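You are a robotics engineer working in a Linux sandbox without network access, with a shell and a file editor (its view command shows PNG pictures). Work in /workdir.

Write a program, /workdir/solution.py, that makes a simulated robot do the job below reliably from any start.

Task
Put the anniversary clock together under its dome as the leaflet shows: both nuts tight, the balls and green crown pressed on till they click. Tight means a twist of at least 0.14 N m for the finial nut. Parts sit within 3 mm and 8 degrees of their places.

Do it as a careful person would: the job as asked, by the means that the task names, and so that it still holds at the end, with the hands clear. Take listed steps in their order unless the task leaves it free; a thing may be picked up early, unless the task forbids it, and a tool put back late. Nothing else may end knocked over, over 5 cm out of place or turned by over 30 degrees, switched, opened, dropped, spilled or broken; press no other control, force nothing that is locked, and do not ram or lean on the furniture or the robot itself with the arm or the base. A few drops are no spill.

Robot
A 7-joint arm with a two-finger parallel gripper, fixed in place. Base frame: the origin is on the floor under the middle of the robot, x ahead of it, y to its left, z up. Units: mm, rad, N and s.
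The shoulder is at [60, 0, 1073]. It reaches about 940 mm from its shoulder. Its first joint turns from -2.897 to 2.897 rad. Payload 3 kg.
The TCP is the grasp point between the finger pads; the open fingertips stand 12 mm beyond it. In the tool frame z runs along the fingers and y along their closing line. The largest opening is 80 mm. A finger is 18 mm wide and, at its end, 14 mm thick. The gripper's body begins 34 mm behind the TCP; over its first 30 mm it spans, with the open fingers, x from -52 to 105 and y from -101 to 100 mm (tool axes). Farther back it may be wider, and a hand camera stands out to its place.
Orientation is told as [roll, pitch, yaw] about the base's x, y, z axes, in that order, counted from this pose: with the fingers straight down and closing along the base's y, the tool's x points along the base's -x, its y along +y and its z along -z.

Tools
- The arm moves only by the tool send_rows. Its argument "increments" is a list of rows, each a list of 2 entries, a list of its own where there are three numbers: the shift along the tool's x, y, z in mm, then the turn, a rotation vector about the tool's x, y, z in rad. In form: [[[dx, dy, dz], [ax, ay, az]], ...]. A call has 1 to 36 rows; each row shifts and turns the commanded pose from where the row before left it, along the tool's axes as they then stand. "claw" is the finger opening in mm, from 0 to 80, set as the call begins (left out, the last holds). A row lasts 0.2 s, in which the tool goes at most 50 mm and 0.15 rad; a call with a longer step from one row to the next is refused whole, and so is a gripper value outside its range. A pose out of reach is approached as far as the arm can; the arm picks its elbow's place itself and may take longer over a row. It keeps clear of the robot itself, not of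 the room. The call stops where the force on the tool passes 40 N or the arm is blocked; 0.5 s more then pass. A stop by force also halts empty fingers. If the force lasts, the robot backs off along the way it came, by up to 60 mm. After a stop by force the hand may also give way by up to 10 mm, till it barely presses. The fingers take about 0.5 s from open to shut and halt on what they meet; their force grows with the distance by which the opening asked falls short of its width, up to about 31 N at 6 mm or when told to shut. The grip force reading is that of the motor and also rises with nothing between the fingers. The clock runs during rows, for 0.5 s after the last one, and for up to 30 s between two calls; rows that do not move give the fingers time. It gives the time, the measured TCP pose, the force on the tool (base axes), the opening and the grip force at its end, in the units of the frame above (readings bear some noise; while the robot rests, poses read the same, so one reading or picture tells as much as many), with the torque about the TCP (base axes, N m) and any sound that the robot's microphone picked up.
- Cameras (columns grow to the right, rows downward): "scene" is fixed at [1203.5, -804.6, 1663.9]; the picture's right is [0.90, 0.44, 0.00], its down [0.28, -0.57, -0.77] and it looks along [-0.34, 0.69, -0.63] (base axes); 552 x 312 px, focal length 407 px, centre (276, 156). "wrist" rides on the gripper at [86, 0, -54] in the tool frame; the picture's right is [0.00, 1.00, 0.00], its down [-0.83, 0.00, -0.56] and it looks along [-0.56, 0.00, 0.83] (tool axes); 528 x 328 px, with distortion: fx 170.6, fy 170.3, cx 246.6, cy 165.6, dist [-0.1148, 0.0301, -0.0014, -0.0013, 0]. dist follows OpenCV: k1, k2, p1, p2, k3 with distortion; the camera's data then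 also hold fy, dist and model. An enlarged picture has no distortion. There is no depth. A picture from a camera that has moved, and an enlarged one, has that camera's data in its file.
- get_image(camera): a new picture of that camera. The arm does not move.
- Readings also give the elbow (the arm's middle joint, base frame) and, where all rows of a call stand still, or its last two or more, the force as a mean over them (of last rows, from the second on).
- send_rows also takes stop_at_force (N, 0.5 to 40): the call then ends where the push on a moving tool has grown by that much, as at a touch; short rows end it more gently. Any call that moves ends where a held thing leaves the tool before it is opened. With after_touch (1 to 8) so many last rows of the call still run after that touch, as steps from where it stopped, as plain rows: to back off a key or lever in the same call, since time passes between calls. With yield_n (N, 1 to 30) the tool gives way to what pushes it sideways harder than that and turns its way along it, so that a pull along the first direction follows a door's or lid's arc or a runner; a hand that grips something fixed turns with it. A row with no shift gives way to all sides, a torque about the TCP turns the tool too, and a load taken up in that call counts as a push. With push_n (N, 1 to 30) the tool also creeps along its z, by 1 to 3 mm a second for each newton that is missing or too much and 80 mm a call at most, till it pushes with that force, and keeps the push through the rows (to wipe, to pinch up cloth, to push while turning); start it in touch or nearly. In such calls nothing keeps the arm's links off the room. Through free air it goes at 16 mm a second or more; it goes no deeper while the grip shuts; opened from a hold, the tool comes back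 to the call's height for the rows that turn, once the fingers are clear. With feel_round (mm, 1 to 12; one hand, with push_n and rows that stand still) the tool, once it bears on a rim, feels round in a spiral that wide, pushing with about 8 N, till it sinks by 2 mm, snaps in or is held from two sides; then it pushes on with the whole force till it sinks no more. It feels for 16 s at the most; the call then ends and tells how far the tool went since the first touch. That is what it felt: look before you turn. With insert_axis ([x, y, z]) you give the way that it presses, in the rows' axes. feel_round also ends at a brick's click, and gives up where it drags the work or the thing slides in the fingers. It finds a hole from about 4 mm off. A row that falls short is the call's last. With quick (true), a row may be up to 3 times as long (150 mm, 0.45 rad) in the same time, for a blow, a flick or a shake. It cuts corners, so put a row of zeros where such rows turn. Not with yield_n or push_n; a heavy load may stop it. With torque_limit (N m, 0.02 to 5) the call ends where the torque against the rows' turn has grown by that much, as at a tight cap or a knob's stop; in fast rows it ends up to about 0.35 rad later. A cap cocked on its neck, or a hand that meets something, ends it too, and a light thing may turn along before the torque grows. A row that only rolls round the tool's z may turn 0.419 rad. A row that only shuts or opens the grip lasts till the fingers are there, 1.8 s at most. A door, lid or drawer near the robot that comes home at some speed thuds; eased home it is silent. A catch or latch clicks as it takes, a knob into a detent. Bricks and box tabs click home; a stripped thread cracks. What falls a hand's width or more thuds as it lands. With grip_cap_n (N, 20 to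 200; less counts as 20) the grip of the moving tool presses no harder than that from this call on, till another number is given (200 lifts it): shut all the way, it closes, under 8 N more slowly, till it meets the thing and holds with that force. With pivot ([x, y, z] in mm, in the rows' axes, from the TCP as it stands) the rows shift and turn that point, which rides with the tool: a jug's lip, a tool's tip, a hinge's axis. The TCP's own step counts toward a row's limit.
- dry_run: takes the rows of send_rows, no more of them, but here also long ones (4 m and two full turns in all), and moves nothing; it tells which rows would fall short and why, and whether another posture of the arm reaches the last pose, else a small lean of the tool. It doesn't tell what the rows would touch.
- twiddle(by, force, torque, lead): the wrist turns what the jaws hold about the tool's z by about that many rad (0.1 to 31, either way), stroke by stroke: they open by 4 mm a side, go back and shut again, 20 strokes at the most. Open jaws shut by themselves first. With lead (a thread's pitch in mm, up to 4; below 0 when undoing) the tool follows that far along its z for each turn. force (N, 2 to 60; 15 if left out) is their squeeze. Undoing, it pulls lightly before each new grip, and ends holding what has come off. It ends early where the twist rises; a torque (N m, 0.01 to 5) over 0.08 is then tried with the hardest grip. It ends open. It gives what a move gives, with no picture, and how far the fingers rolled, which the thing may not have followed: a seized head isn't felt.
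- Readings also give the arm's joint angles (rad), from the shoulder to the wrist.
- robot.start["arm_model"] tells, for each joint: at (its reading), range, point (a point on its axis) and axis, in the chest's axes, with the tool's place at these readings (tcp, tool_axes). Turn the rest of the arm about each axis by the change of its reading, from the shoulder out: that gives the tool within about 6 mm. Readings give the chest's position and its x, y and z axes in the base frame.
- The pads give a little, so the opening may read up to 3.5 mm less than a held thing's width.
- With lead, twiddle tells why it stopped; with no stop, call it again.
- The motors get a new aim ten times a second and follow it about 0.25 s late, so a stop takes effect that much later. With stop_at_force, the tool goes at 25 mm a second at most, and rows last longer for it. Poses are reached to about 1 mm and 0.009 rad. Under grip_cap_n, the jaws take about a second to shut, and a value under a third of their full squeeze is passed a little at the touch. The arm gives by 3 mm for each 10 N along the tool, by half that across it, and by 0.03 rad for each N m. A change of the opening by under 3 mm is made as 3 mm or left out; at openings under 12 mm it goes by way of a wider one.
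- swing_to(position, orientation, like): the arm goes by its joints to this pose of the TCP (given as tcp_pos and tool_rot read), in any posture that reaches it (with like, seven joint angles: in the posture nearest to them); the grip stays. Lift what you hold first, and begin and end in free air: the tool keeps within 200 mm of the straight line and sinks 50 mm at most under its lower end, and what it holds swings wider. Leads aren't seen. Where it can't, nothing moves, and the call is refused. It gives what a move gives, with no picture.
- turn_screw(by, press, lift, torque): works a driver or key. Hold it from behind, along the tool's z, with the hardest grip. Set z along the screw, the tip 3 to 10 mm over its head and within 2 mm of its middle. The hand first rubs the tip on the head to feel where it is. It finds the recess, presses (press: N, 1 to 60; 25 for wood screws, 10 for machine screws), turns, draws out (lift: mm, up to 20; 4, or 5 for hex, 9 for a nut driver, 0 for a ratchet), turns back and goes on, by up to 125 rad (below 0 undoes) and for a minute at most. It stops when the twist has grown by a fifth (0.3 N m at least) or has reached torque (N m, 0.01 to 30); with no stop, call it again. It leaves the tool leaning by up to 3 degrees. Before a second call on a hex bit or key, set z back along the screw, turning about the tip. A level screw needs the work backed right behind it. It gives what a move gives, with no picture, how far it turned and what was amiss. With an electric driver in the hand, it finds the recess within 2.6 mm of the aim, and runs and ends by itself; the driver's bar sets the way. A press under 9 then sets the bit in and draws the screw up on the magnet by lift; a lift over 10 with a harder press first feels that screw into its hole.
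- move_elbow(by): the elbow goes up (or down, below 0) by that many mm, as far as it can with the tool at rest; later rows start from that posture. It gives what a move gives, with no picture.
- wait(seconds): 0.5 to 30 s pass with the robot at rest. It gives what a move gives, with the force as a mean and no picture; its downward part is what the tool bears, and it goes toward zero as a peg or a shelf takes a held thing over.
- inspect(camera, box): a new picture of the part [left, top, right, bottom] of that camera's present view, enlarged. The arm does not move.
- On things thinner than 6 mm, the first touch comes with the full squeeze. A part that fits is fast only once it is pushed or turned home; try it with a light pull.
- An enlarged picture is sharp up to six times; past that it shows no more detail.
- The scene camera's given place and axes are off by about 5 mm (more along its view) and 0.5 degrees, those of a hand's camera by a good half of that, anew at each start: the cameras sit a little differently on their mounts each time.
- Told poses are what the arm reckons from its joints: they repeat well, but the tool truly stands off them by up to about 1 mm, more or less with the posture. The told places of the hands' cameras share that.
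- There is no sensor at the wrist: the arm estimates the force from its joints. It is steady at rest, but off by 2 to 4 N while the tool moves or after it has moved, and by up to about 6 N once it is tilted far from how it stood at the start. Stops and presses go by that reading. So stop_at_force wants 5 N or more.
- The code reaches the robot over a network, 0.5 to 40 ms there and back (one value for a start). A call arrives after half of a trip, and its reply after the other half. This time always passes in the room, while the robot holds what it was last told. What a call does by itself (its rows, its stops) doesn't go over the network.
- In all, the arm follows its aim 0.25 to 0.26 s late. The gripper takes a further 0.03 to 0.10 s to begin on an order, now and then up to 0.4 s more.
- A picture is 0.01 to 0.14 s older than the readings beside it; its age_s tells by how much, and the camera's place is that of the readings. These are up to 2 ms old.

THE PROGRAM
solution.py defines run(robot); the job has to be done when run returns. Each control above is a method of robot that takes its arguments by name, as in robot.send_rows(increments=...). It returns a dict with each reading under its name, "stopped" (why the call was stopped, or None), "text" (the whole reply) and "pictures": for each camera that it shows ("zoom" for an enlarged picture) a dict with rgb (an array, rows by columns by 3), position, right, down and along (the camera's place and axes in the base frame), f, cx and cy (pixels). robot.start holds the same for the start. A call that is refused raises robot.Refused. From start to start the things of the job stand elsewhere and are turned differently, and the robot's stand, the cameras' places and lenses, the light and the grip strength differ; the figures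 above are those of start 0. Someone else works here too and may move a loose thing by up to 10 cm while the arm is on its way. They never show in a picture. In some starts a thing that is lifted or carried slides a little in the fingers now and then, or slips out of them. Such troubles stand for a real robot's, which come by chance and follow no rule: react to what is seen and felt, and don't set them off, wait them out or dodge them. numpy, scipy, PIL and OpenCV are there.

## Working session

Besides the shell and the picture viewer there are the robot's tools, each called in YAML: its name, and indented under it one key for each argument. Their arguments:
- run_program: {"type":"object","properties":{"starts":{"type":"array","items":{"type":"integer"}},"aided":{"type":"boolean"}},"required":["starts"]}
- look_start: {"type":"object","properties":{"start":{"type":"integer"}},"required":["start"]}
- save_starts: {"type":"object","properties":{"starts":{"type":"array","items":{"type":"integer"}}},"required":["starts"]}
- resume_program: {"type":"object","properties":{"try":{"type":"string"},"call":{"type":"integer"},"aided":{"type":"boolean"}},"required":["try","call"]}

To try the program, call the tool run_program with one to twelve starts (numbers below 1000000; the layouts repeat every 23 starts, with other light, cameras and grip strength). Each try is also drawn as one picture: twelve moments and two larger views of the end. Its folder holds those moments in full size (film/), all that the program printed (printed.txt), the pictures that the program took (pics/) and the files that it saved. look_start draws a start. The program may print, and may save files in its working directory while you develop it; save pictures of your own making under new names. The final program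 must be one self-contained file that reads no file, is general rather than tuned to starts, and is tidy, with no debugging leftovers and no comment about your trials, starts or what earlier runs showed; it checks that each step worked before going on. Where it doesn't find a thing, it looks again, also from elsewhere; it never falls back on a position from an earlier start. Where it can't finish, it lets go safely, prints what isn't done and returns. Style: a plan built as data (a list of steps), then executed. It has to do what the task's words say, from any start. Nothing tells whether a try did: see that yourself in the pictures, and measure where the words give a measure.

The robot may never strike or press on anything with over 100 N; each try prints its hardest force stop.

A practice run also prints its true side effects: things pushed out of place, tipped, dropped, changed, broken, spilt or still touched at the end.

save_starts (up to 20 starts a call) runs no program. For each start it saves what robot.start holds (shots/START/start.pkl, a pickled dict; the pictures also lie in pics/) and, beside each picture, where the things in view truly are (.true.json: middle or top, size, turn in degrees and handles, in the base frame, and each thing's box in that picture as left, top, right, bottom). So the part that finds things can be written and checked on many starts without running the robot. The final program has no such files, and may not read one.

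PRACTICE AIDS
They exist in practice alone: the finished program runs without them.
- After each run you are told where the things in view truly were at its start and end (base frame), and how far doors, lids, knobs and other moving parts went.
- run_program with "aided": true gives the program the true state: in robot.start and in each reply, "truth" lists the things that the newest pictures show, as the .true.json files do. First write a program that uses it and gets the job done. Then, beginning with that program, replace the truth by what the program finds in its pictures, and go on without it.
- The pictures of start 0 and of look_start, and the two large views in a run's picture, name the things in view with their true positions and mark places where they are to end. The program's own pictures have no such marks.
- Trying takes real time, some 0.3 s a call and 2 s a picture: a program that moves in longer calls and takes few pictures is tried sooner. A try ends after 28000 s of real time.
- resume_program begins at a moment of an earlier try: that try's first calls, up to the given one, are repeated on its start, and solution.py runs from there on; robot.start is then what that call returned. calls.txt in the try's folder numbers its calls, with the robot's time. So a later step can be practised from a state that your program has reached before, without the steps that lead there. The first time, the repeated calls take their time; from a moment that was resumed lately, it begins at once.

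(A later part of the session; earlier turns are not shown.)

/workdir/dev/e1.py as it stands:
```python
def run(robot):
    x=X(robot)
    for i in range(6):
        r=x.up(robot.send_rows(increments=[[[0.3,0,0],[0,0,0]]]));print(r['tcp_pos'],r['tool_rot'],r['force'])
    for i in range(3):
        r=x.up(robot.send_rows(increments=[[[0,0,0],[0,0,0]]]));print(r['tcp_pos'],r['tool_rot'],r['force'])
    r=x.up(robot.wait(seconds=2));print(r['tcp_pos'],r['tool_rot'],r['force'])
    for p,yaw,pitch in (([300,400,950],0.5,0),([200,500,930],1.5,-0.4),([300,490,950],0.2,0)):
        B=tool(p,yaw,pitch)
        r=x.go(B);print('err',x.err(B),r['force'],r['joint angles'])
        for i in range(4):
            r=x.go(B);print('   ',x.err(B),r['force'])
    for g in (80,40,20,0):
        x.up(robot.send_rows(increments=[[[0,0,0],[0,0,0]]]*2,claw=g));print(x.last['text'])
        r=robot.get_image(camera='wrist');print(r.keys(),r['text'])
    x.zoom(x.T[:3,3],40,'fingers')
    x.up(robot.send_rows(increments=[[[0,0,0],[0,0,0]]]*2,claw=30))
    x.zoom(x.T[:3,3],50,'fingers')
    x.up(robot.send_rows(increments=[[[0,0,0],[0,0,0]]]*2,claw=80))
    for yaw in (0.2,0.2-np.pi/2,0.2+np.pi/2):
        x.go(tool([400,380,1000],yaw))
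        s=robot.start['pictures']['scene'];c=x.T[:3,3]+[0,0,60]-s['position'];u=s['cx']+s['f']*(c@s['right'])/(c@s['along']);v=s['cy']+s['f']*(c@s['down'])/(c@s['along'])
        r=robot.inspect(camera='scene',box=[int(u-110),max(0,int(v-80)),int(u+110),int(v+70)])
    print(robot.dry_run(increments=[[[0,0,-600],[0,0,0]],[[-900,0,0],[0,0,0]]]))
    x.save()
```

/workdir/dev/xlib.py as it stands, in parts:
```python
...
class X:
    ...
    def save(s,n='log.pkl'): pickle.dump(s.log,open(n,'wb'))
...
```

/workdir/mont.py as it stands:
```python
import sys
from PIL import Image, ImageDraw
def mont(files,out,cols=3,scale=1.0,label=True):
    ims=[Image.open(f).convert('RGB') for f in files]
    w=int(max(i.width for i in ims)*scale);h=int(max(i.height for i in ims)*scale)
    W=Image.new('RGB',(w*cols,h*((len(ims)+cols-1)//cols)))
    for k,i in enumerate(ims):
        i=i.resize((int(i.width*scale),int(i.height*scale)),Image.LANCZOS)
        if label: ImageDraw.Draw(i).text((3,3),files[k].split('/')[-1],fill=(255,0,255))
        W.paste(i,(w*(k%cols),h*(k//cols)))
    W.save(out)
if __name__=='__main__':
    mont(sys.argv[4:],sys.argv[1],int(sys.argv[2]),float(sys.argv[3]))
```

run_program:
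  starts: [1]
  aided: true

```text
start 1: the program crashed; ended at 21 s after 31 calls; force stops 0; side effects: none; picture: runs/006_start1/film.png
truly, at the start (base frame, mm): clock base middle [300.0, 490.0, 801.0], turned 0.0 degrees; pendulum middle [298.0, 643.0, 769.0], turned 52.0 degrees; pillar foot middle [128.0, 571.0, 746.0], turned -110.0 degrees; clock pillar middle [273.0, 285.0, 771.0], turned 61.0 degrees; pillar foot middle [141.0, 525.0, 746.0], turned 33.0 degrees; clock pillar middle [138.0, 609.0, 771.0], turned 91.0 degrees; clock platform middle [499.0, 412.0, 751.0], turned 152.0 degrees; clock movement middle [213.0, 340.0, 781.0], turned -156.0 degrees; glass dome middle [555.0, 614.0, 860.0], turned 78.0 degrees; pendulum ball middle [-9.0, 636.0, 749.0], turned -115.0 degrees; pendulum ball middle [94.0, 396.0, 760.0], turned 114.0 degrees; pendulum ball middle [124.0, 300.0, 749.0], turned -108.0 degrees; pendulum ball middle [39.0, 509.0, 749.0], turned -28.0 degrees; finial nut middle [423.0, 630.0, 749.0], turned -176.0 degrees; finial nut middle [526.0, 496.0, 749.0], turned -15.0 degrees; clock crown middle [211.0, 684.0, 748.0], turned 128.0 degrees
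truly, at the end (base frame, mm): clock base middle [300.0, 490.0, 801.0], turned 0.0 degrees; pendulum middle [298.0, 643.0, 769.0], turned 52.0 degrees; pillar foot middle [128.0, 571.0, 746.0], turned -110.0 degrees; clock pillar middle [273.0, 285.0, 771.0], turned 61.0 degrees; pillar foot middle [141.0, 525.0, 746.0], turned 33.0 degrees; clock pillar middle [138.0, 609.0, 771.0], turned 91.0 degrees; clock platform middle [499.0, 412.0, 751.0], turned 152.0 degrees; clock movement middle [213.0, 340.0, 781.0], turned -156.0 degrees; glass dome middle [555.0, 614.0, 860.0], turned 78.0 degrees; pendulum ball middle [-9.0, 636.0, 749.0], turned -115.0 degrees; pendulum ball middle [94.0, 396.0, 760.0], turned 114.0 degrees; pendulum ball middle [124.0, 300.0, 749.0], turned -108.0 degrees; pendulum ball middle [39.0, 509.0, 749.0], turned -28.0 degrees; finial nut middle [423.0, 630.0, 749.0], turned -176.0 degrees; finial nut middle [526.0, 496.0, 749.0], turned -15.0 degrees; clock crown middle [211.0, 684.0, 748.0], turned 128.0 degrees
base [201.6  490.   930.79]
base [300.   378.03 920.26]
base [296.88 486.88 942.35]
pend [298.   573.25 893.61]
pend [303.2  648.2  883.12]
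crown [236.1  703.61 838.49]
Traceback (most recent call last):
  File "solution.py", line 60, in run
    shot([211,684,748],40,'crown',128*np.pi/180-np.pi/2,0.5,180)
    ~~~~^^^^^^^^^^^^^^^^^^^^^^^^^^^^^^^^^^^^^^^^^^^^^^^^^^^^^^^^
  File "solution.py", line 47, in shot
    assert T[2,3]>875 or tag in('mov','plat','nut2','pil'),tag
           ^^^^^^^^^^^^^^^^^^^^^^^^^^^^^^^^^^^^^^^^^^^^^^^
AssertionError: crown
```

run_program:
  starts: [1]
  aided: true

```text
start 1: the program crashed; ended at 49 s after 61 calls; force stops 0; side effects: none; picture: runs/007_start1/film.png
truly, at the start (base frame, mm): clock base middle [300.0, 490.0, 801.0], turned 0.0 degrees; pendulum middle [298.0, 643.0, 769.0], turned 52.0 degrees; pillar foot middle [128.0, 571.0, 746.0], turned -110.0 degrees; clock pillar middle [273.0, 285.0, 771.0], turned 61.0 degrees; pillar foot middle [141.0, 525.0, 746.0], turned 33.0 degrees; clock pillar middle [138.0, 609.0, 771.0], turned 91.0 degrees; clock platform middle [499.0, 412.0, 751.0], turned 152.0 degrees; clock movement middle [213.0, 340.0, 781.0], turned -156.0 degrees; glass dome middle [555.0, 614.0, 860.0], turned 78.0 degrees; pendulum ball middle [-9.0, 636.0, 749.0], turned -115.0 degrees; pendulum ball middle [94.0, 396.0, 760.0], turned 114.0 degrees; pendulum ball middle [124.0, 300.0, 749.0], turned -108.0 degrees; pendulum ball middle [39.0, 509.0, 749.0], turned -28.0 degrees; finial nut middle [423.0, 630.0, 749.0], turned -176.0 degrees; finial nut middle [526.0, 496.0, 749.0], turned -15.0 degrees; clock crown middle [211.0, 684.0, 748.0], turned 128.0 degrees
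truly, at the end (base frame, mm): clock base middle [300.0, 490.0, 801.0], turned 0.0 degrees; pendulum middle [298.0, 643.0, 769.0], turned 52.0 degrees; clock pillar middle [273.0, 285.0, 771.0], turned 61.0 degrees; clock pillar middle [138.0, 609.0, 771.0], turned 91.0 degrees; clock platform middle [499.0, 412.0, 751.0], turned 152.0 degrees; clock movement middle [213.0, 340.0, 781.0], turned -156.0 degrees; glass dome middle [555.0, 614.0, 860.0], turned 78.0 degrees; pendulum ball middle [-9.0, 636.0, 749.0], turned -115.0 degrees; pendulum ball middle [124.0, 300.0, 749.0], turned -108.0 degrees; finial nut middle [423.0, 630.0, 749.0], turned -176.0 degrees; finial nut middle [526.0, 496.0, 749.0], turned -15.0 degrees; clock crown middle [211.0, 684.0, 748.0], turned 128.0 degrees; platform rest middle [556.0, 371.0, 749.0], turned 29.0 degrees; clock parts board middle [33.0, 391.0, 749.0], turned 2.0 degrees
base [201.6  490.   930.79]
base [300.   378.03 920.26]
base [296.88 486.88 942.35]
pend [298.   573.25 893.61]
pend [303.2  648.2  883.12]
crown [232.22 700.58 888.24]
feet [135.   493.04 876.95]
mov [235.73 286.24 879.34]
mov [159.24 317.27 879.34]
mov [190.27 393.76 879.34]
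plat [456.87 398.97 866.64]
Traceback (most recent call last):
  File "solution.py", line 68, in run
    x.zoom([555,614,960],70,'knob');x.zoom([555,614,860],280,'dome')
    ~~~~~~^^^^^^^^^^^^^^^^^^^^^^^^^
  File "solution.py", line 34, in zoom
    r=s.r.inspect(camera='wrist',box=[int(max(0,u-w)),int(max(0,v-h)),int(min(528,u+w)),int(min(328,v+h))])
Refused: 504 is not a number from 0 to 328
```

```bash
cd /workdir; F=($(ls runs/007_start1/pics/*zoom.png)); echo ${#F[@]}; python3 mont.py pics/m.png 3 1.1 ${F[@]:0:12};  python3 mont.py pics/m2.png 3 1.1 ${F[@]:12:15}
```

```text
27
```

View /workdir/pics/m.png

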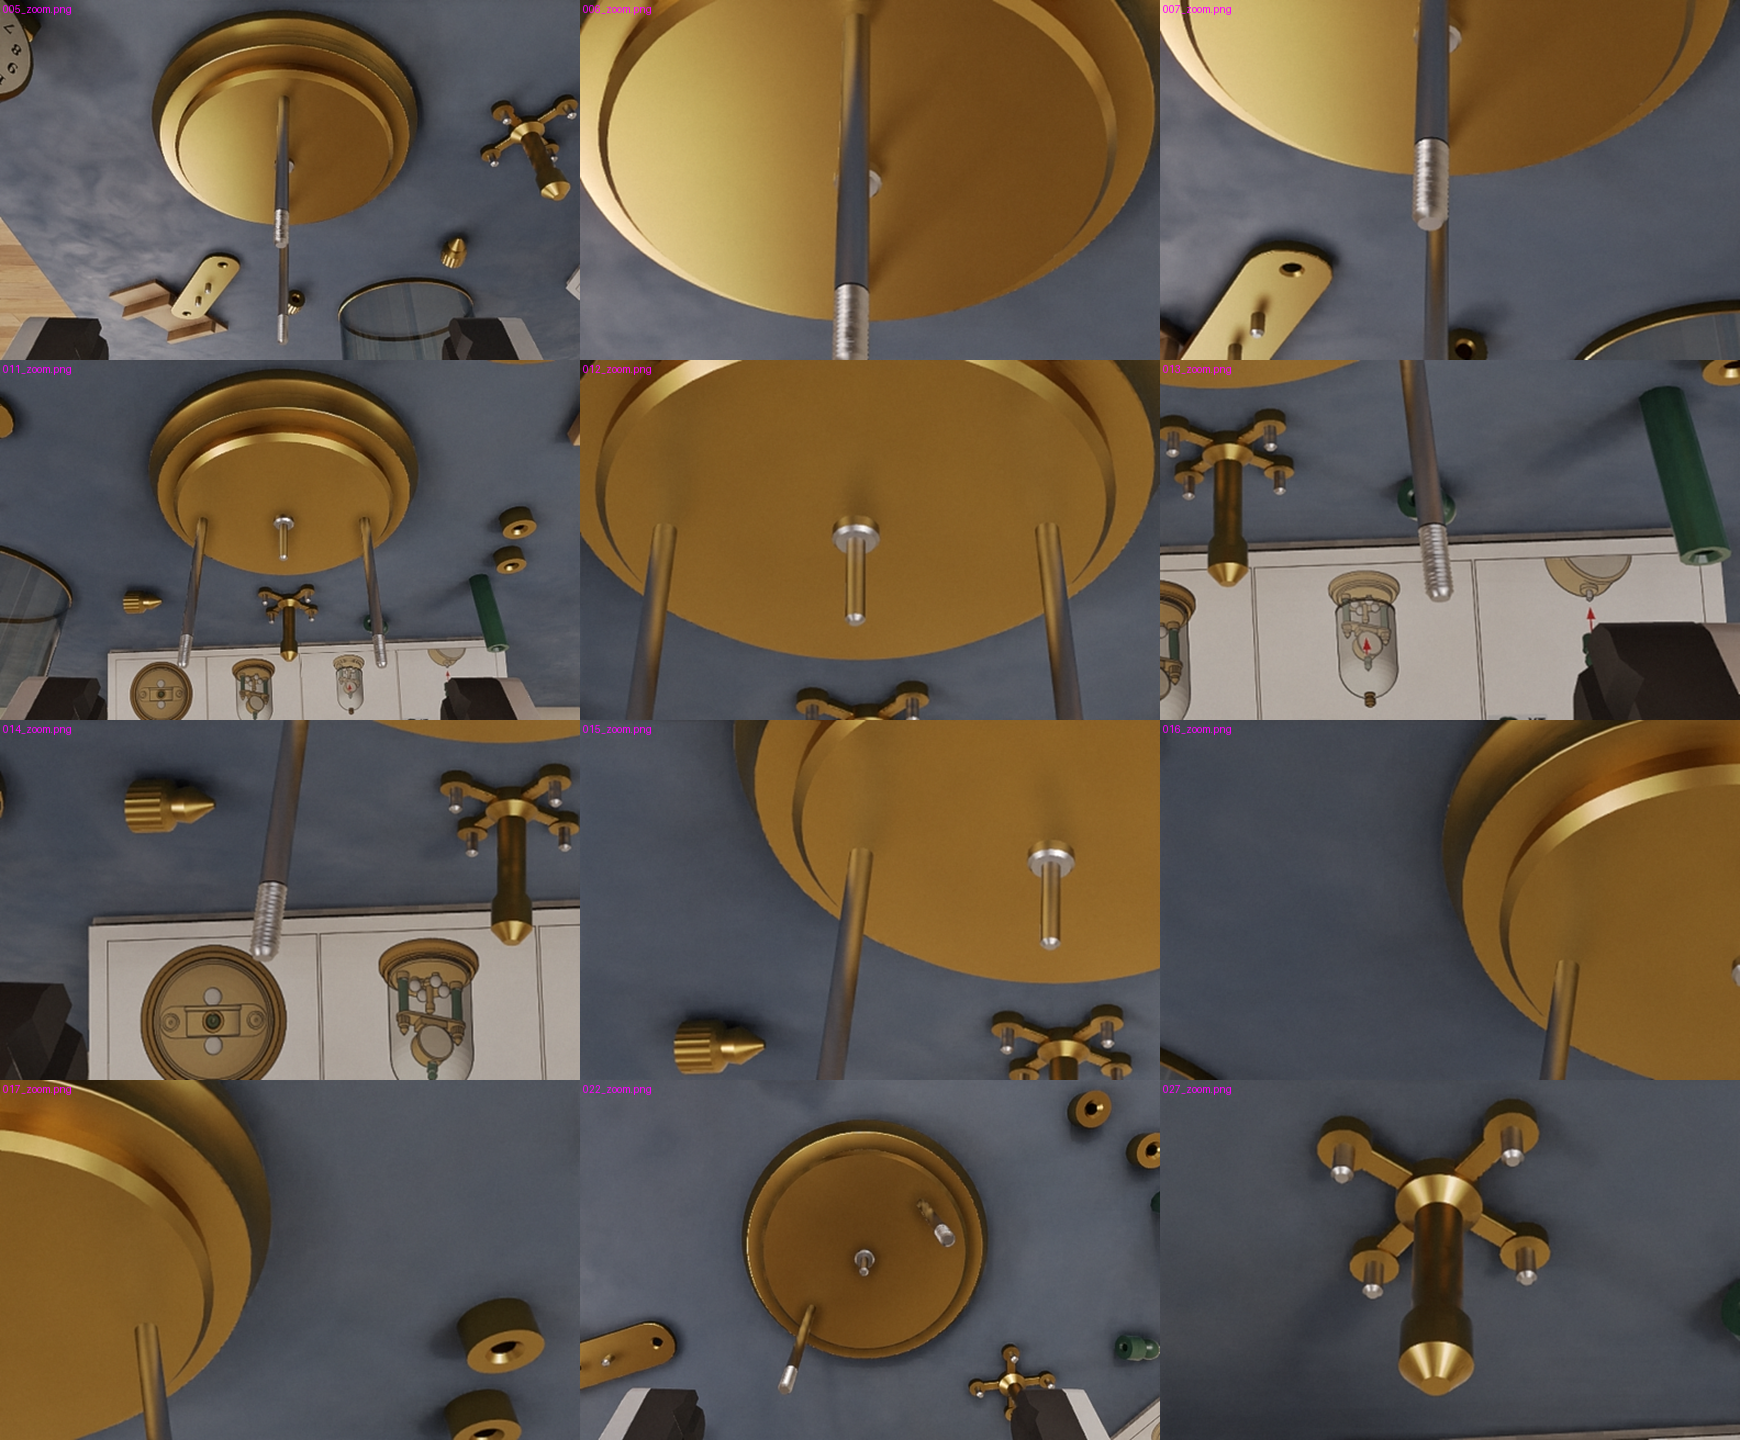

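View /workdir/pics/m2.png

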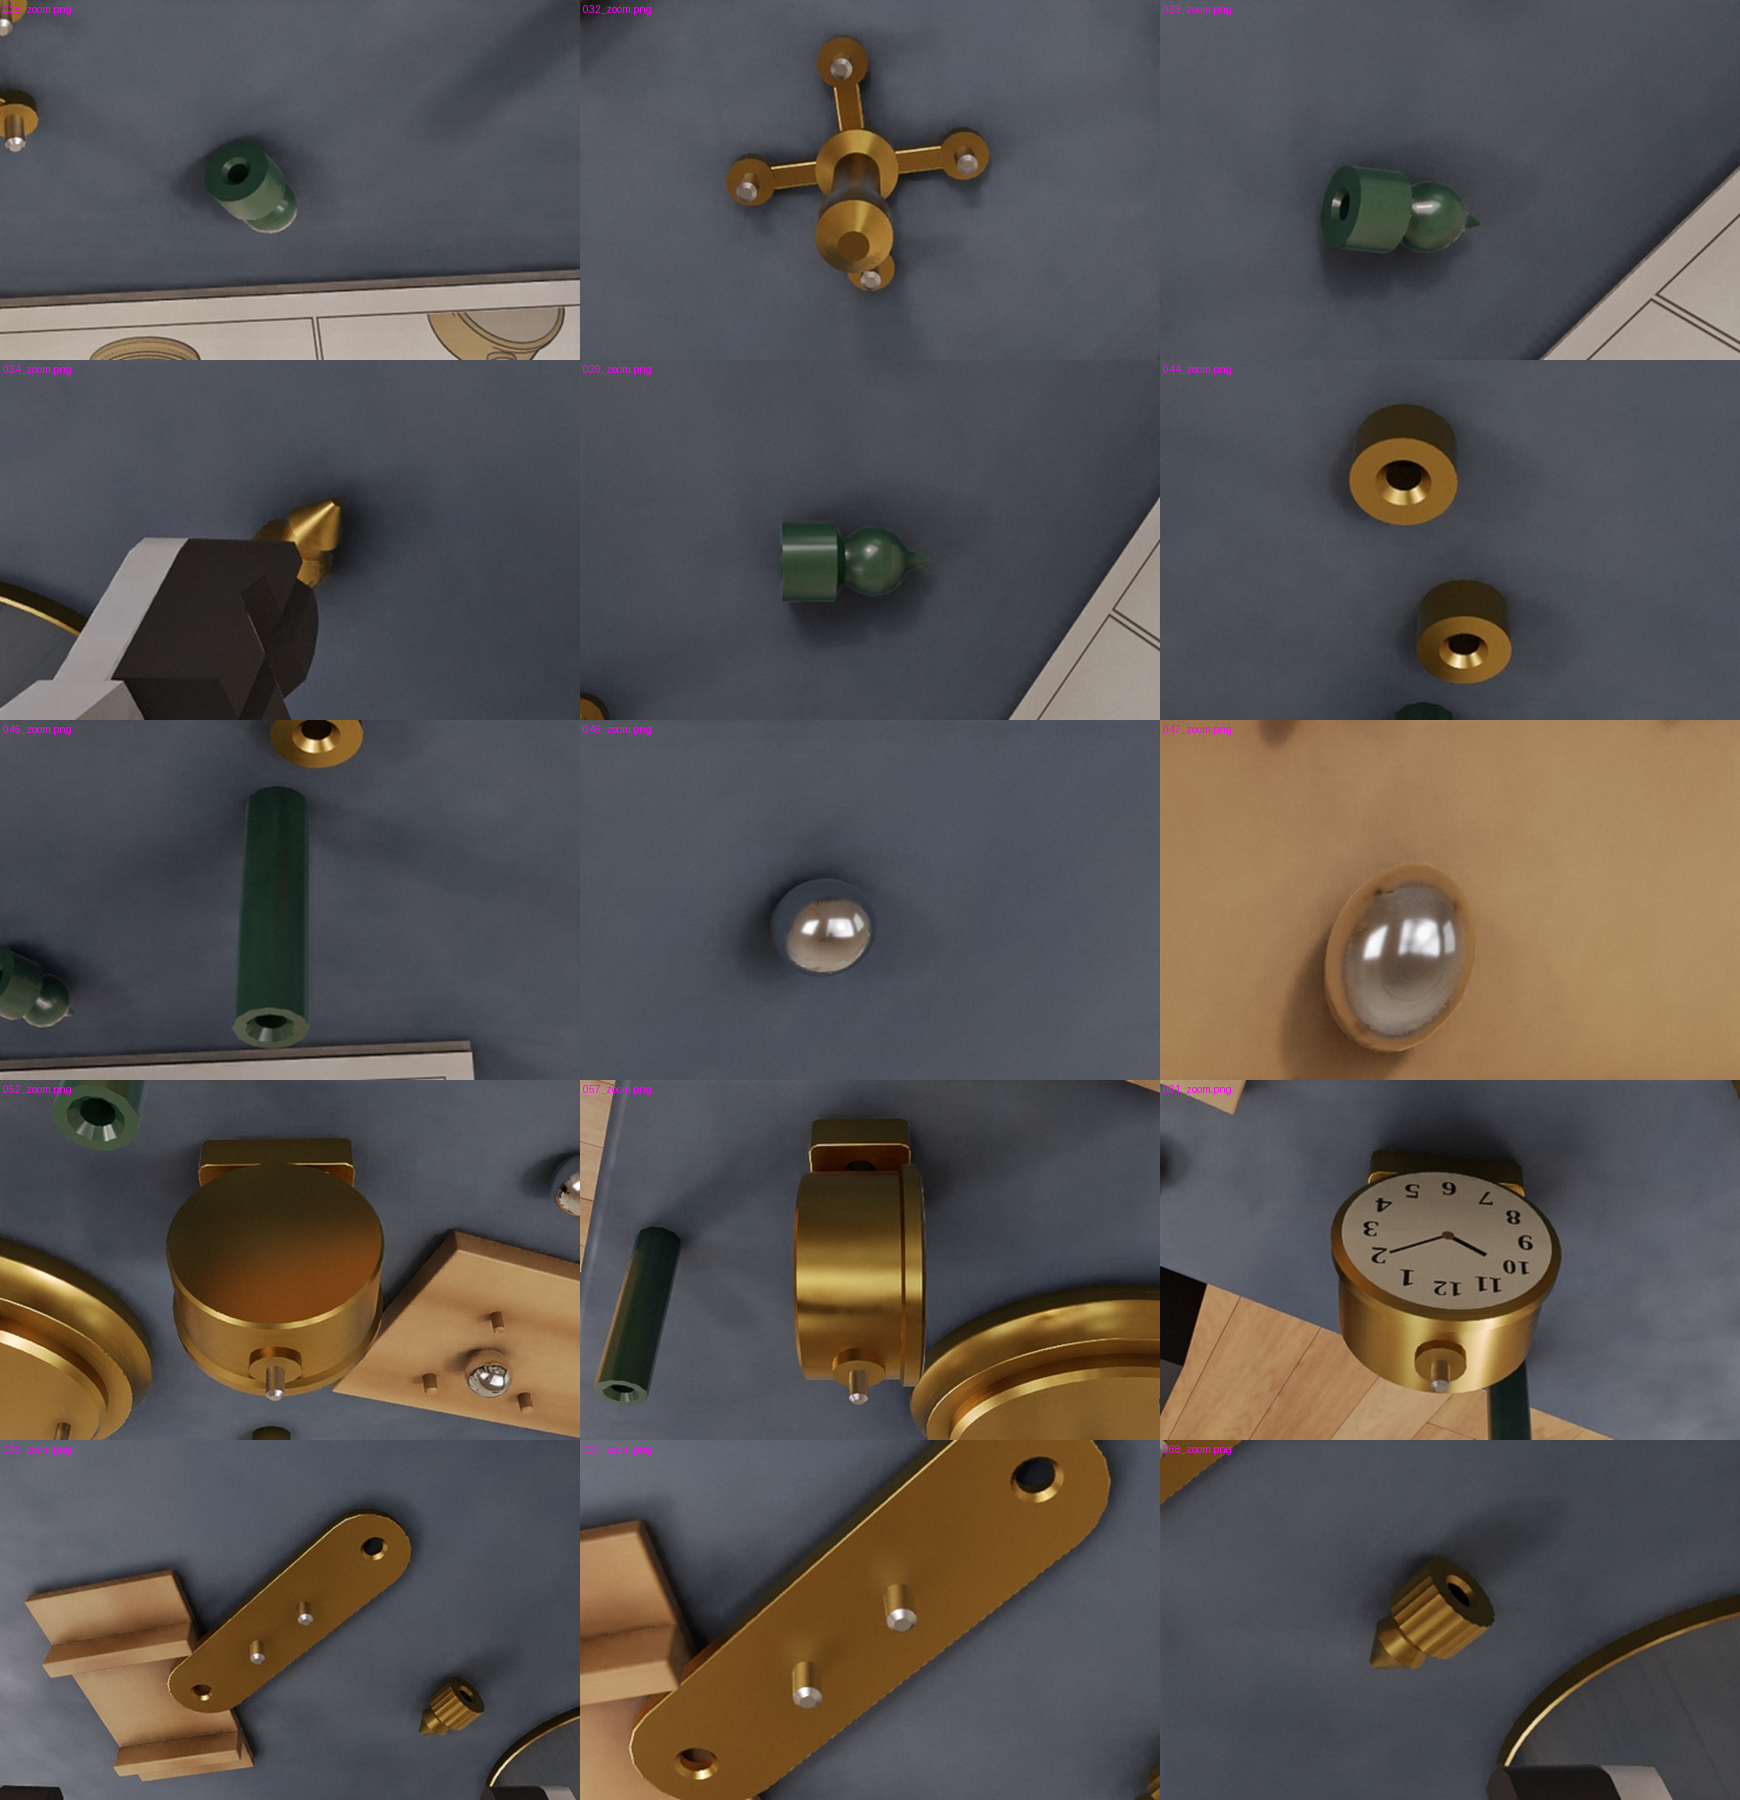

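```bash
mkdir -p /workdir/src && cd /workdir/src && cat > a_geometry.py <<'E'
import itertools
from dataclasses import dataclass, field

import cv2
import numpy as np
from scipy.spatial.transform import Rotation

# ---------------------------------------------------------------------------
# Poses (4 x 4 matrices; mm and rad)
# ---------------------------------------------------------------------------

X, Y, Z = np.eye(3)
HAND_DOWN = np.diag([-1.0, 1.0, -1.0])


def frame(position=(0, 0, 0), turn=(0, 0, 0)):
    """A pose from a position and a rotation vector or matrix."""
    turn = np.array(turn, float)
    pose = np.eye(4)
    pose[:3, :3] = turn if turn.ndim == 2 else cv2.Rodrigues(turn)[0]
    pose[:3, 3] = position
    return pose


def inverse(pose):
    return frame(-pose[:3, :3].T @ pose[:3, 3], pose[:3, :3].T)


def carry(pose, points):
    return np.asarray(points, float) @ pose[:3, :3].T + pose[:3, 3]


def shifted(pose, by):
    return frame(by) @ pose


def turned(pose, turn, about=None):
    """The pose turned about a point (its own origin unless told), in base axes."""
    about = pose[:3, 3] if about is None else np.asarray(about, float)
    return frame(about, turn) @ frame(-about) @ pose


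def turn_between(start, end):
    """The rotation vector, in base axes, from one pose to another."""
    return Rotation.from_matrix(end[:3, :3] @ start[:3, :3].T).as_rotvec()


def unit(vectors):
    vectors = np.asarray(vectors, float)
    return vectors / np.maximum(np.linalg.norm(vectors, axis=-1, keepdims=True), 1e-9)


def angle_between(a, b):
    return float(np.arccos(np.clip(unit(a) @ unit(b), -1, 1)))


def heading(vector):
    return float(np.arctan2(vector[1], vector[0]))


def level(angle):
    return np.array([np.cos(angle), np.sin(angle), 0.0])


def gap(a, b):
    """The distance between two points as seen from above."""
    return float(np.hypot(a[0] - b[0], a[1] - b[1]))


def circle(radius, count=24, centre=(0, 0), start=0.0, end=2 * np.pi):
    angles = np.linspace(start, end, count, endpoint=end - start < 6.28)
    return np.c_[np.cos(angles), np.sin(angles)] * radius + centre


def rectangle(half_x, half_y, centre=(0, 0)):
    return np.array([(1, -1), (1, 1), (-1, 1), (-1, -1)]) * (half_x, half_y) + centre


# ---------------------------------------------------------------------------
# Solids. Each tells how far a point is outside it, and which lines an eye sees.
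# ---------------------------------------------------------------------------

def dots_along(starts, ends, step):
    """Points spread along straight lines, with the lines' directions."""
    starts, ends = np.reshape(starts, (-1, 3)), np.reshape(ends, (-1, 3))
    counts = np.maximum(np.round(np.linalg.norm(ends - starts, axis=1) / step), 1).astype(int)
    line = np.repeat(np.arange(len(counts)), counts)
    share = (np.arange(len(line)) - (np.cumsum(counts) - counts)[line] + 0.5) / counts[line]
    return starts[line] + (ends - starts)[line] * share[:, None], unit(ends - starts)[line]


def dots_round(radius, height, step):
    ring = circle(1.0, max(12, int(2 * np.pi * radius / step)))
    return np.c_[ring * radius, np.full(len(ring), height)], np.c_[-ring[:, 1], ring[:, 0], np.zeros(len(ring))]


def joined(lines):
    lines = list(lines)
    return tuple(np.concatenate(column) for column in zip(*lines)) if lines else (np.zeros((0, 3)),) * 2


class Lathe:
    """A turned solid: (radius, height) corners from the bottom up, and further visible rings."""

    def __init__(self, profile, at=None, rings=(), smooth=()):
        self.profile = np.array(profile, float)
        self.at = np.eye(4) if at is None else at
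        self.rings = [corner for index, corner in enumerate(profile) if index not in smooth] + list(rings)

    def outside(self, points):
        radii, heights = self.profile.T
        across = np.hypot(points[..., 0], points[..., 1]) - np.interp(points[..., 2], heights, radii)
        return np.maximum(across, np.maximum(heights[0] - points[..., 2], points[..., 2] - heights[-1]))

    def lines(self, eye, step):
        found = [dots_round(radius, height, step) for radius, height in self.rings]
        for (r0, z0), (r1, z1) in zip(self.profile, self.profile[1:]):
            if z1 - z0 > 0.5:
                cosine = (r0 + (r1 - r0) * (eye[2] - z0) / (z1 - z0)) / max(np.hypot(eye[0], eye[1]), 1e-6)
                for side in (-1, 1) if abs(cosine) < 1 else ():
                    out = level(heading(eye) + side * np.arccos(cosine))
                    found.append(dots_along(out * r0 + Z * z0, out * r1 + Z * z1, step))
        return joined(found)

    def hull(self):
        return np.concatenate([np.c_[circle(radius), np.full(24, height)] for radius, height in self.profile])


class Sphere:
    def __init__(self, radius, at=None):
        self.radius = radius
        self.at = np.eye(4) if at is None else at

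    def outside(self, points):
        return np.linalg.norm(points, axis=-1) - self.radius

    def lines(self, eye, step):
        sine = self.radius / np.linalg.norm(eye)
        points, ways = dots_round(self.radius * np.sqrt(1 - sine ** 2), self.radius * sine, step)
        facing = frame(turn=unit(np.cross(Z, eye)) * angle_between(Z, eye))
        return carry(facing, points), carry(facing, ways)

    def hull(self):
        return np.concatenate([np.c_[circle(np.cos(up), 12), np.full(12, np.sin(up))]
                               for up in np.linspace(-1.5, 1.5, 7)]) * self.radius


class Prism:
    """A convex outline (counterclockwise) drawn out between two heights."""

    def __init__(self, outline, bottom, top, at=None):
        self.outline, self.bottom, self.top = np.array(outline, float), bottom, top
        self.at = np.eye(4) if at is None else at
        sides = np.roll(self.outline, -1, 0) - self.outline
        self.normals = unit(np.c_[sides[:, 1], -sides[:, 0]])
        self.offsets = (self.normals * self.outline).sum(1)

    def outside(self, points):
        across = (points[..., :2] @ self.normals.T - self.offsets).max(-1)
        return np.maximum(across, np.maximum(self.bottom - points[..., 2], points[..., 2] - self.top))

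    def lines(self, eye, step):
        low, high = np.split(self.hull(), 2)
        facing = self.normals @ eye[:2] > self.offsets
        upright = (facing != np.roll(facing, 1)) | ((self.normals * np.roll(self.normals, 1, 0)).sum(1) < 0.6)
        return dots_along(np.r_[low, high, low[upright]],
                          np.r_[np.roll(low, -1, 0), np.roll(high, -1, 0), high[upright]], step)

    def hull(self):
        return np.concatenate([np.c_[self.outline, np.full(len(self.outline), height)]
                               for height in (self.bottom, self.top)])


class Rings:
    """Visible circles that bound no solid of their own, such as the mouths of holes."""

    def __init__(self, rings, at=None):
        self.rings = rings
        self.at = np.eye(4) if at is None else at

    def lines(self, eye, step):
        return joined(dots_round(radius, height, step) for radius, height in self.rings)


class Shape:
    """A rigid set of solids; step is the spacing of the points on its lines."""

    def __init__(self, solids, marks=(), step=1.0):
        self.solids, self.marks, self.step = list(solids), list(marks), step
        self.inward = [inverse(solid.at) for solid in self.solids]
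        self.hulls = [carry(solid.at, solid.hull()) for solid in self.solids]
        corners = np.concatenate(self.hulls)
        self.low, self.high = corners.min(0), corners.max(0)
        self.middle = (self.low + self.high) / 2
        self.radius = float(np.linalg.norm(corners - self.middle, axis=1).max())

    def outside(self, pose, points, within=30.0):
        """How far the points lie outside the shape at this pose; far ones only count as far."""
        local = carry(inverse(pose), points)
        result = np.maximum(self.low - local, local - self.high).max(-1)
        near = result < within
        if near.any():
            result[near] = np.min([solid.outside(carry(inward, local[near]))
                                   for solid, inward in zip(self.solids, self.inward)], axis=0)
        return result

    def lines(self, pose, eye):
        found = []
        for piece in self.solids + self.marks:
            placed = pose @ piece.at
            points, ways = piece.lines(carry(inverse(placed), eye), self.step)
            found.append((carry(placed, points), ways @ placed[:3, :3].T))
        return joined(found)

    def hides(self, pose, points, eye, margin=-0.15):
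        """Which of the points the shape at this pose hides from the eye."""
        ways = unit(eye - points)
        along = ((carry(pose, self.middle) - points) * ways).sum(1)
        miss = np.linalg.norm(points + ways * along[:, None] - carry(pose, self.middle), axis=1)
        near = (miss < self.radius + margin) & (along > -self.radius)
        hidden = np.zeros(len(points), bool)
        if near.any():
            spacing = max(1.0, self.radius / 40)
            depths = np.maximum(along[near] - self.radius, 0.5)[:, None] + np.arange(0, 2 * self.radius, spacing)
            rays = points[near, None] + ways[near, None] * depths[..., None]
            hidden[near] = (self.outside(pose, rays, max(margin, 0)) < margin).any(1)
        return hidden
E
cat > c_vision.py <<'E'


# ---------------------------------------------------------------------------
# Pictures, and fitting a shape to the edges in them
# ---------------------------------------------------------------------------

def sample(image, pixels):
    """The image read between its pixels at an array of (column, row) places."""
    flat = np.asarray(pixels, np.float32).reshape(-1, 2)
    width = 256
    padded = np.resize(flat, (-(-len(flat) // width) * width, 2)).reshape(-1, width, 2)
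    values = cv2.remap(image, padded, None, cv2.INTER_LINEAR, borderMode=cv2.BORDER_REPLICATE)
    return values.reshape(-1, *image.shape[2:])[:len(flat)].reshape(*np.shape(pixels)[:-1], *image.shape[2:])


class View:
    """One picture with its camera, and the shapes (with their poses) that stand in its way."""

    def __init__(self, picture, mount_error=None, screens=()):
        self.rgb = np.asarray(picture["rgb"])
        self.size = np.array(self.rgb.shape[1::-1])
        axes = Rotation.from_matrix(np.array([picture[key] for key in ("right", "down", "along")]).T)
        self.told = frame(picture["position"], axes.as_matrix())
        self.pose = self.told if mount_error is None else self.told @ mount_error
        self.focal = np.array([picture["f"], picture.get("fy", picture["f"])], float)
        self.centre = np.array([picture["cx"], picture["cy"]], float) - 0.5
        self.bend = picture.get("dist")
        self.screens = list(screens)
        logs = np.log(self.rgb.astype(np.float32) + 12)
        red, green, blue = cv2.split(logs)
        self.tones = cv2.merge([(red + green + blue) / 3, red - blue, 1.5 * (green - (red + blue) / 2)])
        self.fields = {}

    @property
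    def eye(self):
        return self.pose[:3, 3]

    def project(self, points):
        local = carry(inverse(self.pose), points)
        flat = local[..., :2] / np.maximum(local[..., 2:], 1.0)
        if self.bend is not None:
            flat = distorted(flat, self.bend)
        return flat * self.focal + self.centre

    def rays(self, pixels):
        wanted = (np.asarray(pixels, float) - self.centre) / self.focal
        flat = wanted
        for _ in range(12 if self.bend is not None else 0):
            flat = flat + wanted - distorted(flat, self.bend)
        return np.concatenate([flat, np.ones_like(flat[..., :1])], -1) @ self.pose[:3, :3].T

    def on_plane(self, pixels, height):
        """Where the rays through these pixels meet a level plane."""
        ways = self.rays(pixels)
        return self.eye + ways * (height - self.eye[2]) / np.minimum(ways[..., 2:], -1e-3)

    def shows(self, pixels, border=3):
        return ((pixels >= border) & (pixels < self.size - 1 - border)).all(-1)

    def scale(self, point):
        """Pixels per mm at a point."""
        return float(self.focal[0] / max((point - self.eye) @ self.pose[:3, 2], 1.0))

    def edge_field(self, spread):
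        """Each pixel's edge direction as a doubled angle, of length 1 on clear edges, spread out by some pixels."""
        spread = round(max(spread, 0.5) * 2) / 2
        if spread not in self.fields:
            soft = cv2.GaussianBlur(self.tones, (0, 0), 1.0)
            gx, gy = (cv2.Sobel(soft, cv2.CV_32F, *order, scale=0.125) for order in ((1, 0), (0, 1)))
            power = (gx * gx + gy * gy).sum(2)
            floor = 6 * float(np.median(power)) + 1e-5
            doubled = cv2.merge([(gx * gx - gy * gy).sum(2), 2 * (gx * gy).sum(2)]) / (power + floor)[..., None]
            self.fields[spread] = cv2.GaussianBlur(doubled, (0, 0), spread)
        return self.fields[spread]

    def outline(self, shape, pose):
        """The points and directions of the shape's lines that this picture should show."""
        points, ways = shape.lines(pose, self.eye)
        keep = self.shows(self.project(points))
        points, ways = points[keep], ways[keep]
        hidden = shape.hides(pose, points, self.eye)
        for screen, place in self.screens:
            hidden |= screen.hides(place, points, self.eye, 0.5)
        return points[~hidden], ways[~hidden]

    def across(self, points, ways):
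        """The points' pixels, and the directions across their lines in the picture."""
        pixels = self.project(points)
        along = unit(self.project(points + 0.1 * ways) - pixels)
        return pixels, np.stack([-along[..., 1], along[..., 0]], -1)

    def edge_offsets(self, pixels, normals, reach):
        """How far along each normal the likeliest edge lies, and how much it is to be trusted."""
        stride = max(0.5, reach / 5)
        offsets = np.arange(-int(2.5 * reach / stride) - 3, int(2.5 * reach / stride) + 4) * stride
        soft = cv2.GaussianBlur(self.tones, (0, 0), max(0.7, 0.8 * stride))
        lines = pixels[:, None] + normals[:, None] * offsets[None, :, None]
        beside = normals[:, None, ::-1] * (1, -1) * max(1.5, stride)
        profile = sum(sample(soft, lines + side * beside) for side in (-1, 0, 1)) / 3
        slope = np.linalg.norm(profile[:, 2:] - profile[:, :-2], axis=2)
        offsets = offsets[1:-1]
        inner = slope[:, 1:-1]
        peaks = (inner >= slope[:, :-2]) & (inner > slope[:, 2:])
        best = np.argmax(peaks * np.sqrt(inner) * np.exp(-0.5 * (offsets[1:-1] / reach) ** 2), axis=1) + 1
        before, peak, after = (slope[np.arange(len(best)), best + k] for k in (-1, 0, 1))
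        fine = np.clip(0.5 * (before - after) / np.minimum(before - 2 * peak + after, -1e-6), -1, 1)
        return offsets[best] + fine * stride, peak ** 2 / (peak ** 2 + (0.03 * stride) ** 2 + 0.01 ** 2)


def distorted(flat, bend):
    k1, k2, p1, p2 = bend[:4]
    x, y = flat[..., 0], flat[..., 1]
    square = np.minimum(x * x + y * y, 6.0)
    radial = 1 + k1 * square + k2 * square ** 2
    return np.stack([x * radial + 2 * p1 * x * y + p2 * (square + 2 * x * x),
                     y * radial + p1 * (square + 2 * y * y) + 2 * p2 * x * y], -1)


def edge_support(shape, pose, views, shifts=np.zeros((1, 3)), spread=0.0):
    """For each shift of the pose, how well the shape's lines lie on edges in the pictures (0 to 1)."""
    total, count = np.zeros(len(shifts)), 0
    for view in views:
        points, ways = view.outline(shape, pose)
        if len(points):
            pixels, normals = view.across(points, ways)
            middle = carry(pose, shape.middle)
            moved = pixels + (view.project(middle + shifts) - view.project(middle))[:, None]
            doubled = np.c_[normals[:, 0] ** 2 - normals[:, 1] ** 2, 2 * normals[:, 0] * normals[:, 1]]
            total += (sample(view.edge_field(spread * view.scale(middle)), moved) * doubled).sum((1, 2))
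            count += len(points)
    return total / max(count, 1)


def edge_equations(view, shape, pose, outline, reach, about):
    """Linear equations (rows, misses in mm, weights) for the small shift and turn that put lines on edges."""
    points, ways = carry(pose, outline[0]), outline[1] @ pose[:3, :3].T
    pixels, normals = view.across(points, ways)
    scale = view.scale(carry(pose, shape.middle))
    offsets, trust = view.edge_offsets(pixels, normals, max(reach * scale, 1.0))
    slopes = np.stack([((view.project(points + 0.1 * axis) - pixels) * normals).sum(1) for axis in np.eye(3)], 1)
    slopes /= 0.1 * scale
    misses = offsets / scale
    weights = trust / (1 + (misses / max(0.6 * reach, 0.6 / scale)) ** 2) ** 2 * view.shows(pixels)
    return np.c_[slopes, np.cross(points - about, slopes)], misses, weights


def own_outline(view, shape, pose):
    points, ways = view.outline(shape, pose)
    return carry(inverse(pose), points), ways @ pose[:3, :3]


def refine(shape, pose, views, freedom, axes=np.eye(3), about=None, reaches=(1.2, 0.6, 0.3)):
    """Fit the pose to the edges. freedom: how far it may go along and about the given axes."""
    basis = np.kron(np.eye(2), axes) * freedom
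    pivot = shape.middle if about is None else carry(inverse(pose), about)
    gone = np.zeros(6)
    for reach in reaches:
        outlines = [(view, own_outline(view, shape, pose)) for view in views]
        outlines = [(view, outline) for view, outline in outlines if len(outline[0]) > 5]
        for _ in range(3 if outlines else 0):
            about = carry(pose, pivot)
            rows, misses, weights = joined(edge_equations(view, shape, pose, outline, reach, about)
                                           for view, outline in outlines)
            rows = rows @ basis
            weighted = rows.T * weights / EDGE_NOISE ** 2
            step = np.linalg.solve(weighted @ rows + np.eye(6), weighted @ misses - gone)
            gone += step
            twist = basis @ step
            pose = shifted(turned(pose, twist[3:], about), twist[:3])
    return pose


EDGE_NOISE = 0.5
E
cd /workdir; python3 - <<'E'
import pickle,numpy as np
for s in range(0,25,3):
    d=pickle.load(open(f'shots/{s}/start.pkl','rb'));w=d['pictures']['wrist'];m=d['arm_model']
    C=np.array(d['chest axes']).T;R=C@np.array(m['tool_axes']).T
    print(R.T@(w['position']-np.array(d['tcp_pos'])),R.T@w['along'],R.T@w['right'],w['dist'],d['joint angles'])
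E
```

```text
[ 86.06081224   0.09726042 -53.30596903] [-5.62819882e-01  7.57407984e-04  8.26484674e-01] [-1.13360000e-07  1.00001695e+00 -1.00461912e-03] [-0.1148  0.0301 -0.0014 -0.0013  0.    ] [1.236, -0.438, 0.026, 2.59, 0.014, 0.99, 1.255]
[ 86.09998278   0.19962    -53.499969  ] [-0.56320133 -0.00096318  0.82630196] [-1.79999988e-03  1.00000250e+00 -1.00000216e-04] [-0.1148  0.0301 -0.0014 -0.0013  0.    ] [1.117, -0.586, 0.014, 2.756, 0.01, 0.97, 1.121]
[ 86.20002172  -0.1753     -53.60005483] [-5.62800031e-01 -1.04259996e-04  8.26600026e-01] [1.10000002e-03 9.99999960e-01 9.00000072e-04] [-0.1148  0.0301 -0.0014 -0.0013  0.    ] [1.129, -0.258, 0.012, 2.496, 0.003, 0.902, 1.138]
[ 86.41067  -0.09496 -53.58281] [-5.6086532e-01  1.3506000e-04  8.2798840e-01] [4.00140000e-04 1.00000068e+00 1.99980000e-04] [-0.1148  0.0301 -0.0014 -0.0013  0.    ] [0.744, -0.218, 0.01, 2.29, 0.003, 1.07, 0.754]
[ 85.86118892   0.26005007 -53.7233778 ] [-5.63355554e-01  3.15900220e-05  8.26270291e-01] [-6.02860330e-04  1.00000234e+00 -3.95580210e-04] [-0.1148  0.0301 -0.0014 -0.0013  0.    ] [0.073, -0.684, -0.068, 2.728, -0.047, 1.094, 0.044]
[ 86.01573184  -0.33865989 -53.77427034] [-5.62249645e-01 -2.36559440e-04  8.27031167e-01] [-5.99878656e-04  1.00000388e+00 -1.00599712e-04] [-0.1148  0.0301 -0.0014 -0.0013  0.    ] [1.307, -0.356, 0.131, 2.508, 0.056, 0.986, 1.401]
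[ 86.11066  -0.22664 -53.88338] [-0.563765   -0.00092656  0.82588828] [-1.99800000e-04  1.00000224e+00  9.99880000e-04] [-0.1148  0.0301 -0.0014 -0.0013  0.    ] [-1.318, -0.384, -0.016, 2.639, -0.007, 0.89, -1.326]
[ 86.20027138  -0.36121996 -53.8998469 ] [-5.62000154e-01  2.37439970e-04  8.27099925e-01] [9.99999830e-04 1.00000145e+00 4.99999864e-04] [-0.1148  0.0301 -0.0014 -0.0013  0.    ] [1.255, -0.099, 0.019, 2.194, 0.002, 1.047, 1.272]
[ 8.64784835e+01  2.15200000e-02 -5.38346069e+01] [-5.60968982e-01 -2.31039996e-04  8.27824605e-01] [1.99960008e-04 1.00000008e+00 2.99839984e-04] [-0.1148  0.0301 -0.0014 -0.0013  0.    ] [0.588, -0.403, 0.0, 2.58, 0.0, 0.965, 0.588]
```

```bash
cd /workdir/dev && cat > off.py <<'E'
import json,glob,sys,os,pickle
from PIL import Image
for f in sorted(glob.glob('/workdir/src/[a-c]_*.py')): exec(open(f).read())
from scipy.spatial import cKDTree
np.set_printoptions(precision=2,suppress=True,linewidth=170)
def pic(run,n):
    f=glob.glob(f'/workdir/runs/{run}*/pics/{n:03d}_*.png')[0]
    d=json.load(open(f[:-4]+'.json'));d['rgb']=np.array(Image.open(f).convert('RGB'));return d
def draw(view,items,k=2,crop=None,flip=False):
    im=cv2.resize(view.rgb,None,fx=k,fy=k,interpolation=cv2.INTER_CUBIC);allp=[]
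    for sh,pose in items:
        p,_=view.outline(sh,pose);px=(view.project(p)+.5)*k-.5;allp.append(px)
        for u,v in px: cv2.circle(im,(int(u*8),int(v*8)),6,(255,0,255),-1,cv2.LINE_AA,3)
    if crop is not None and len(np.concatenate(allp)):
        a=np.concatenate(allp);lo=np.maximum(a.min(0)-crop,0).astype(int);hi=(a.max(0)+crop).astype(int)
        im=im[lo[1]:hi[1],lo[0]:hi[0]]
    return im[::-1,::-1] if flip else im
def sheet(ims,out='/workdir/pics/m.png',W=1700):
    x=y=h=0;pos=[]
    for im in ims:
        if x+im.shape[1]>W and x: x=0;y+=h;h=0
        pos.append((x,y));x+=im.shape[1];h=max(h,im.shape[0])
    S=np.zeros((y+h,max(p[0]+i.shape[1] for p,i in zip(pos,ims)),3),np.uint8)
    for (x,y),im in zip(pos,ims): S[y:y+im.shape[0],x:x+im.shape[1]]=im
    Image.fromarray(S).save(out)
def fit_params(build,x0,sig,reaches=(1.5,0.8,0.4,0.25),its=2):
    """build(x)->list of (view,shape,pose,mount)"""
    names=list(x0);x=np.array([x0[n] for n in names],float);xs=x.copy();sg=np.array([sig.get(n,sig.get('*',2.0)) for n in names])
    free=[i for i in range(len(x)) if sg[i]>0]
    B=lambda x:build(dict(zip(names,x)))
    def lines(x,occl):
        out=[]
        for v,sh,pose,m in B(x):
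            v.pose=v.told@m
            p,w=v.outline(sh,pose) if occl else sh.lines(pose,v.eye)
            out.append((v,)+v.across(p,w)+(v.scale(carry(pose,sh.middle)),p))
        return out
    for reach in reaches:
      for _ in range(its):
        obs=[]
        for v,px,n,sc,p in lines(x,True):
            o,t=v.edge_offsets(px,n,max(1,reach*sc));obs.append((px+n*o[:,None],t/(1+(o/sc/max(.6*reach,.6/sc))**2)**2,p,n))
        def res(x):
            r=[]
            for (v,px,n,sc,p),(e,w,p0,n0) in zip(lines(x,False),obs):
                i=cKDTree(np.c_[p,np.abs(n)*.5]).query(np.c_[p0,np.abs(n0)*.5])[1];nn=n[i]*np.sign((n[i]*n0).sum(1))[:,None]
                r.append(((e-px[i])*nn).sum(1)/sc*np.sqrt(w))
            return np.concatenate(r)
        r0=res(x);J=[]
        for i in free:
            h=min(sg[i]*0.02,0.05);y=x.copy();y[i]+=h;d=(res(y)-r0)/h;J.append(d*sg[i])
        J=np.array(J).T/0.3
        H=J.T@J+np.eye(len(free))
        x[free]+=sg[free]*np.linalg.solve(H,-J.T@r0/0.3-(x-xs)[free]/sg[free])
    sd=np.sqrt(np.diag(np.linalg.inv(H)))*sg[free]
    print('rms',np.sqrt((r0**2).sum()/sum(o[1].sum() for o in obs)),' '.join(f'{names[i]}={x[i]:.4g}({s:.1g})' for i,s in zip(free,sd)))
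    B(x);lines(x,False)
    return dict(zip(names,x))
def mount(p): return frame([p['mx'],p['my'],p['mz']],[p['ma'],p['mb'],p['mc']])
M0=dict(mx=0,my=0,mz=0,ma=0,mb=0,mc=0);MS=dict(mx=3,my=3,mz=3,ma=.006,mb=.006,mc=.006)
E
cat > m1.py <<'E'
from off import *
V={n:View(pic('007',n)) for n in (5,6,7,11,12,13,14,15,16,17,22)}
def base(p):
    return Shape([Lathe([(82,0),(82,p['z0']),(p['r1'],p['z1']),(p['r2'],p['z1']),(p['r2'],p['z2']),(p['r3'],p['z3'])],smooth=(1,)),
      Lathe([(p['cr'],p['z3']),(p['cr'],p['cz']),(p['pr'],p['cz']+1),(p['pr'],p['pz']-1),(p['pr']-1,p['pz'])],smooth=(0,2))]+
      [Lathe([(p['rr'],p['z3']),(p['rr'],p['tz']),(p['rr'],120),(p['rr']-1.2,121)],frame([s*p['d'],0,0]),smooth=(0,)) for s in(-1,1)],step=1.5)
p=dict(M0,x=300,y=490,z=740,a=0,z0=6,r1=74,z1=20,r2=65,z2=27,r3=61,z3=30,cr=6,cz=33,pr=2.5,pz=58,rr=3,tz=107,d=44)
def build(p):
    sh=base(p);return [(v,sh,frame([p['x'],p['y'],p['z']],[0,0,p['a']]),mount(p)) for v in V.values()]
if __name__=='__main__':
    build(p)
    sheet([draw(v,[(sh,po)],1) for v,sh,po,m in build(p) if v in (V[5],V[11],V[12],V[22],V[14],V[17])])
E
python3 m1.py
```

```text
(no output)
```

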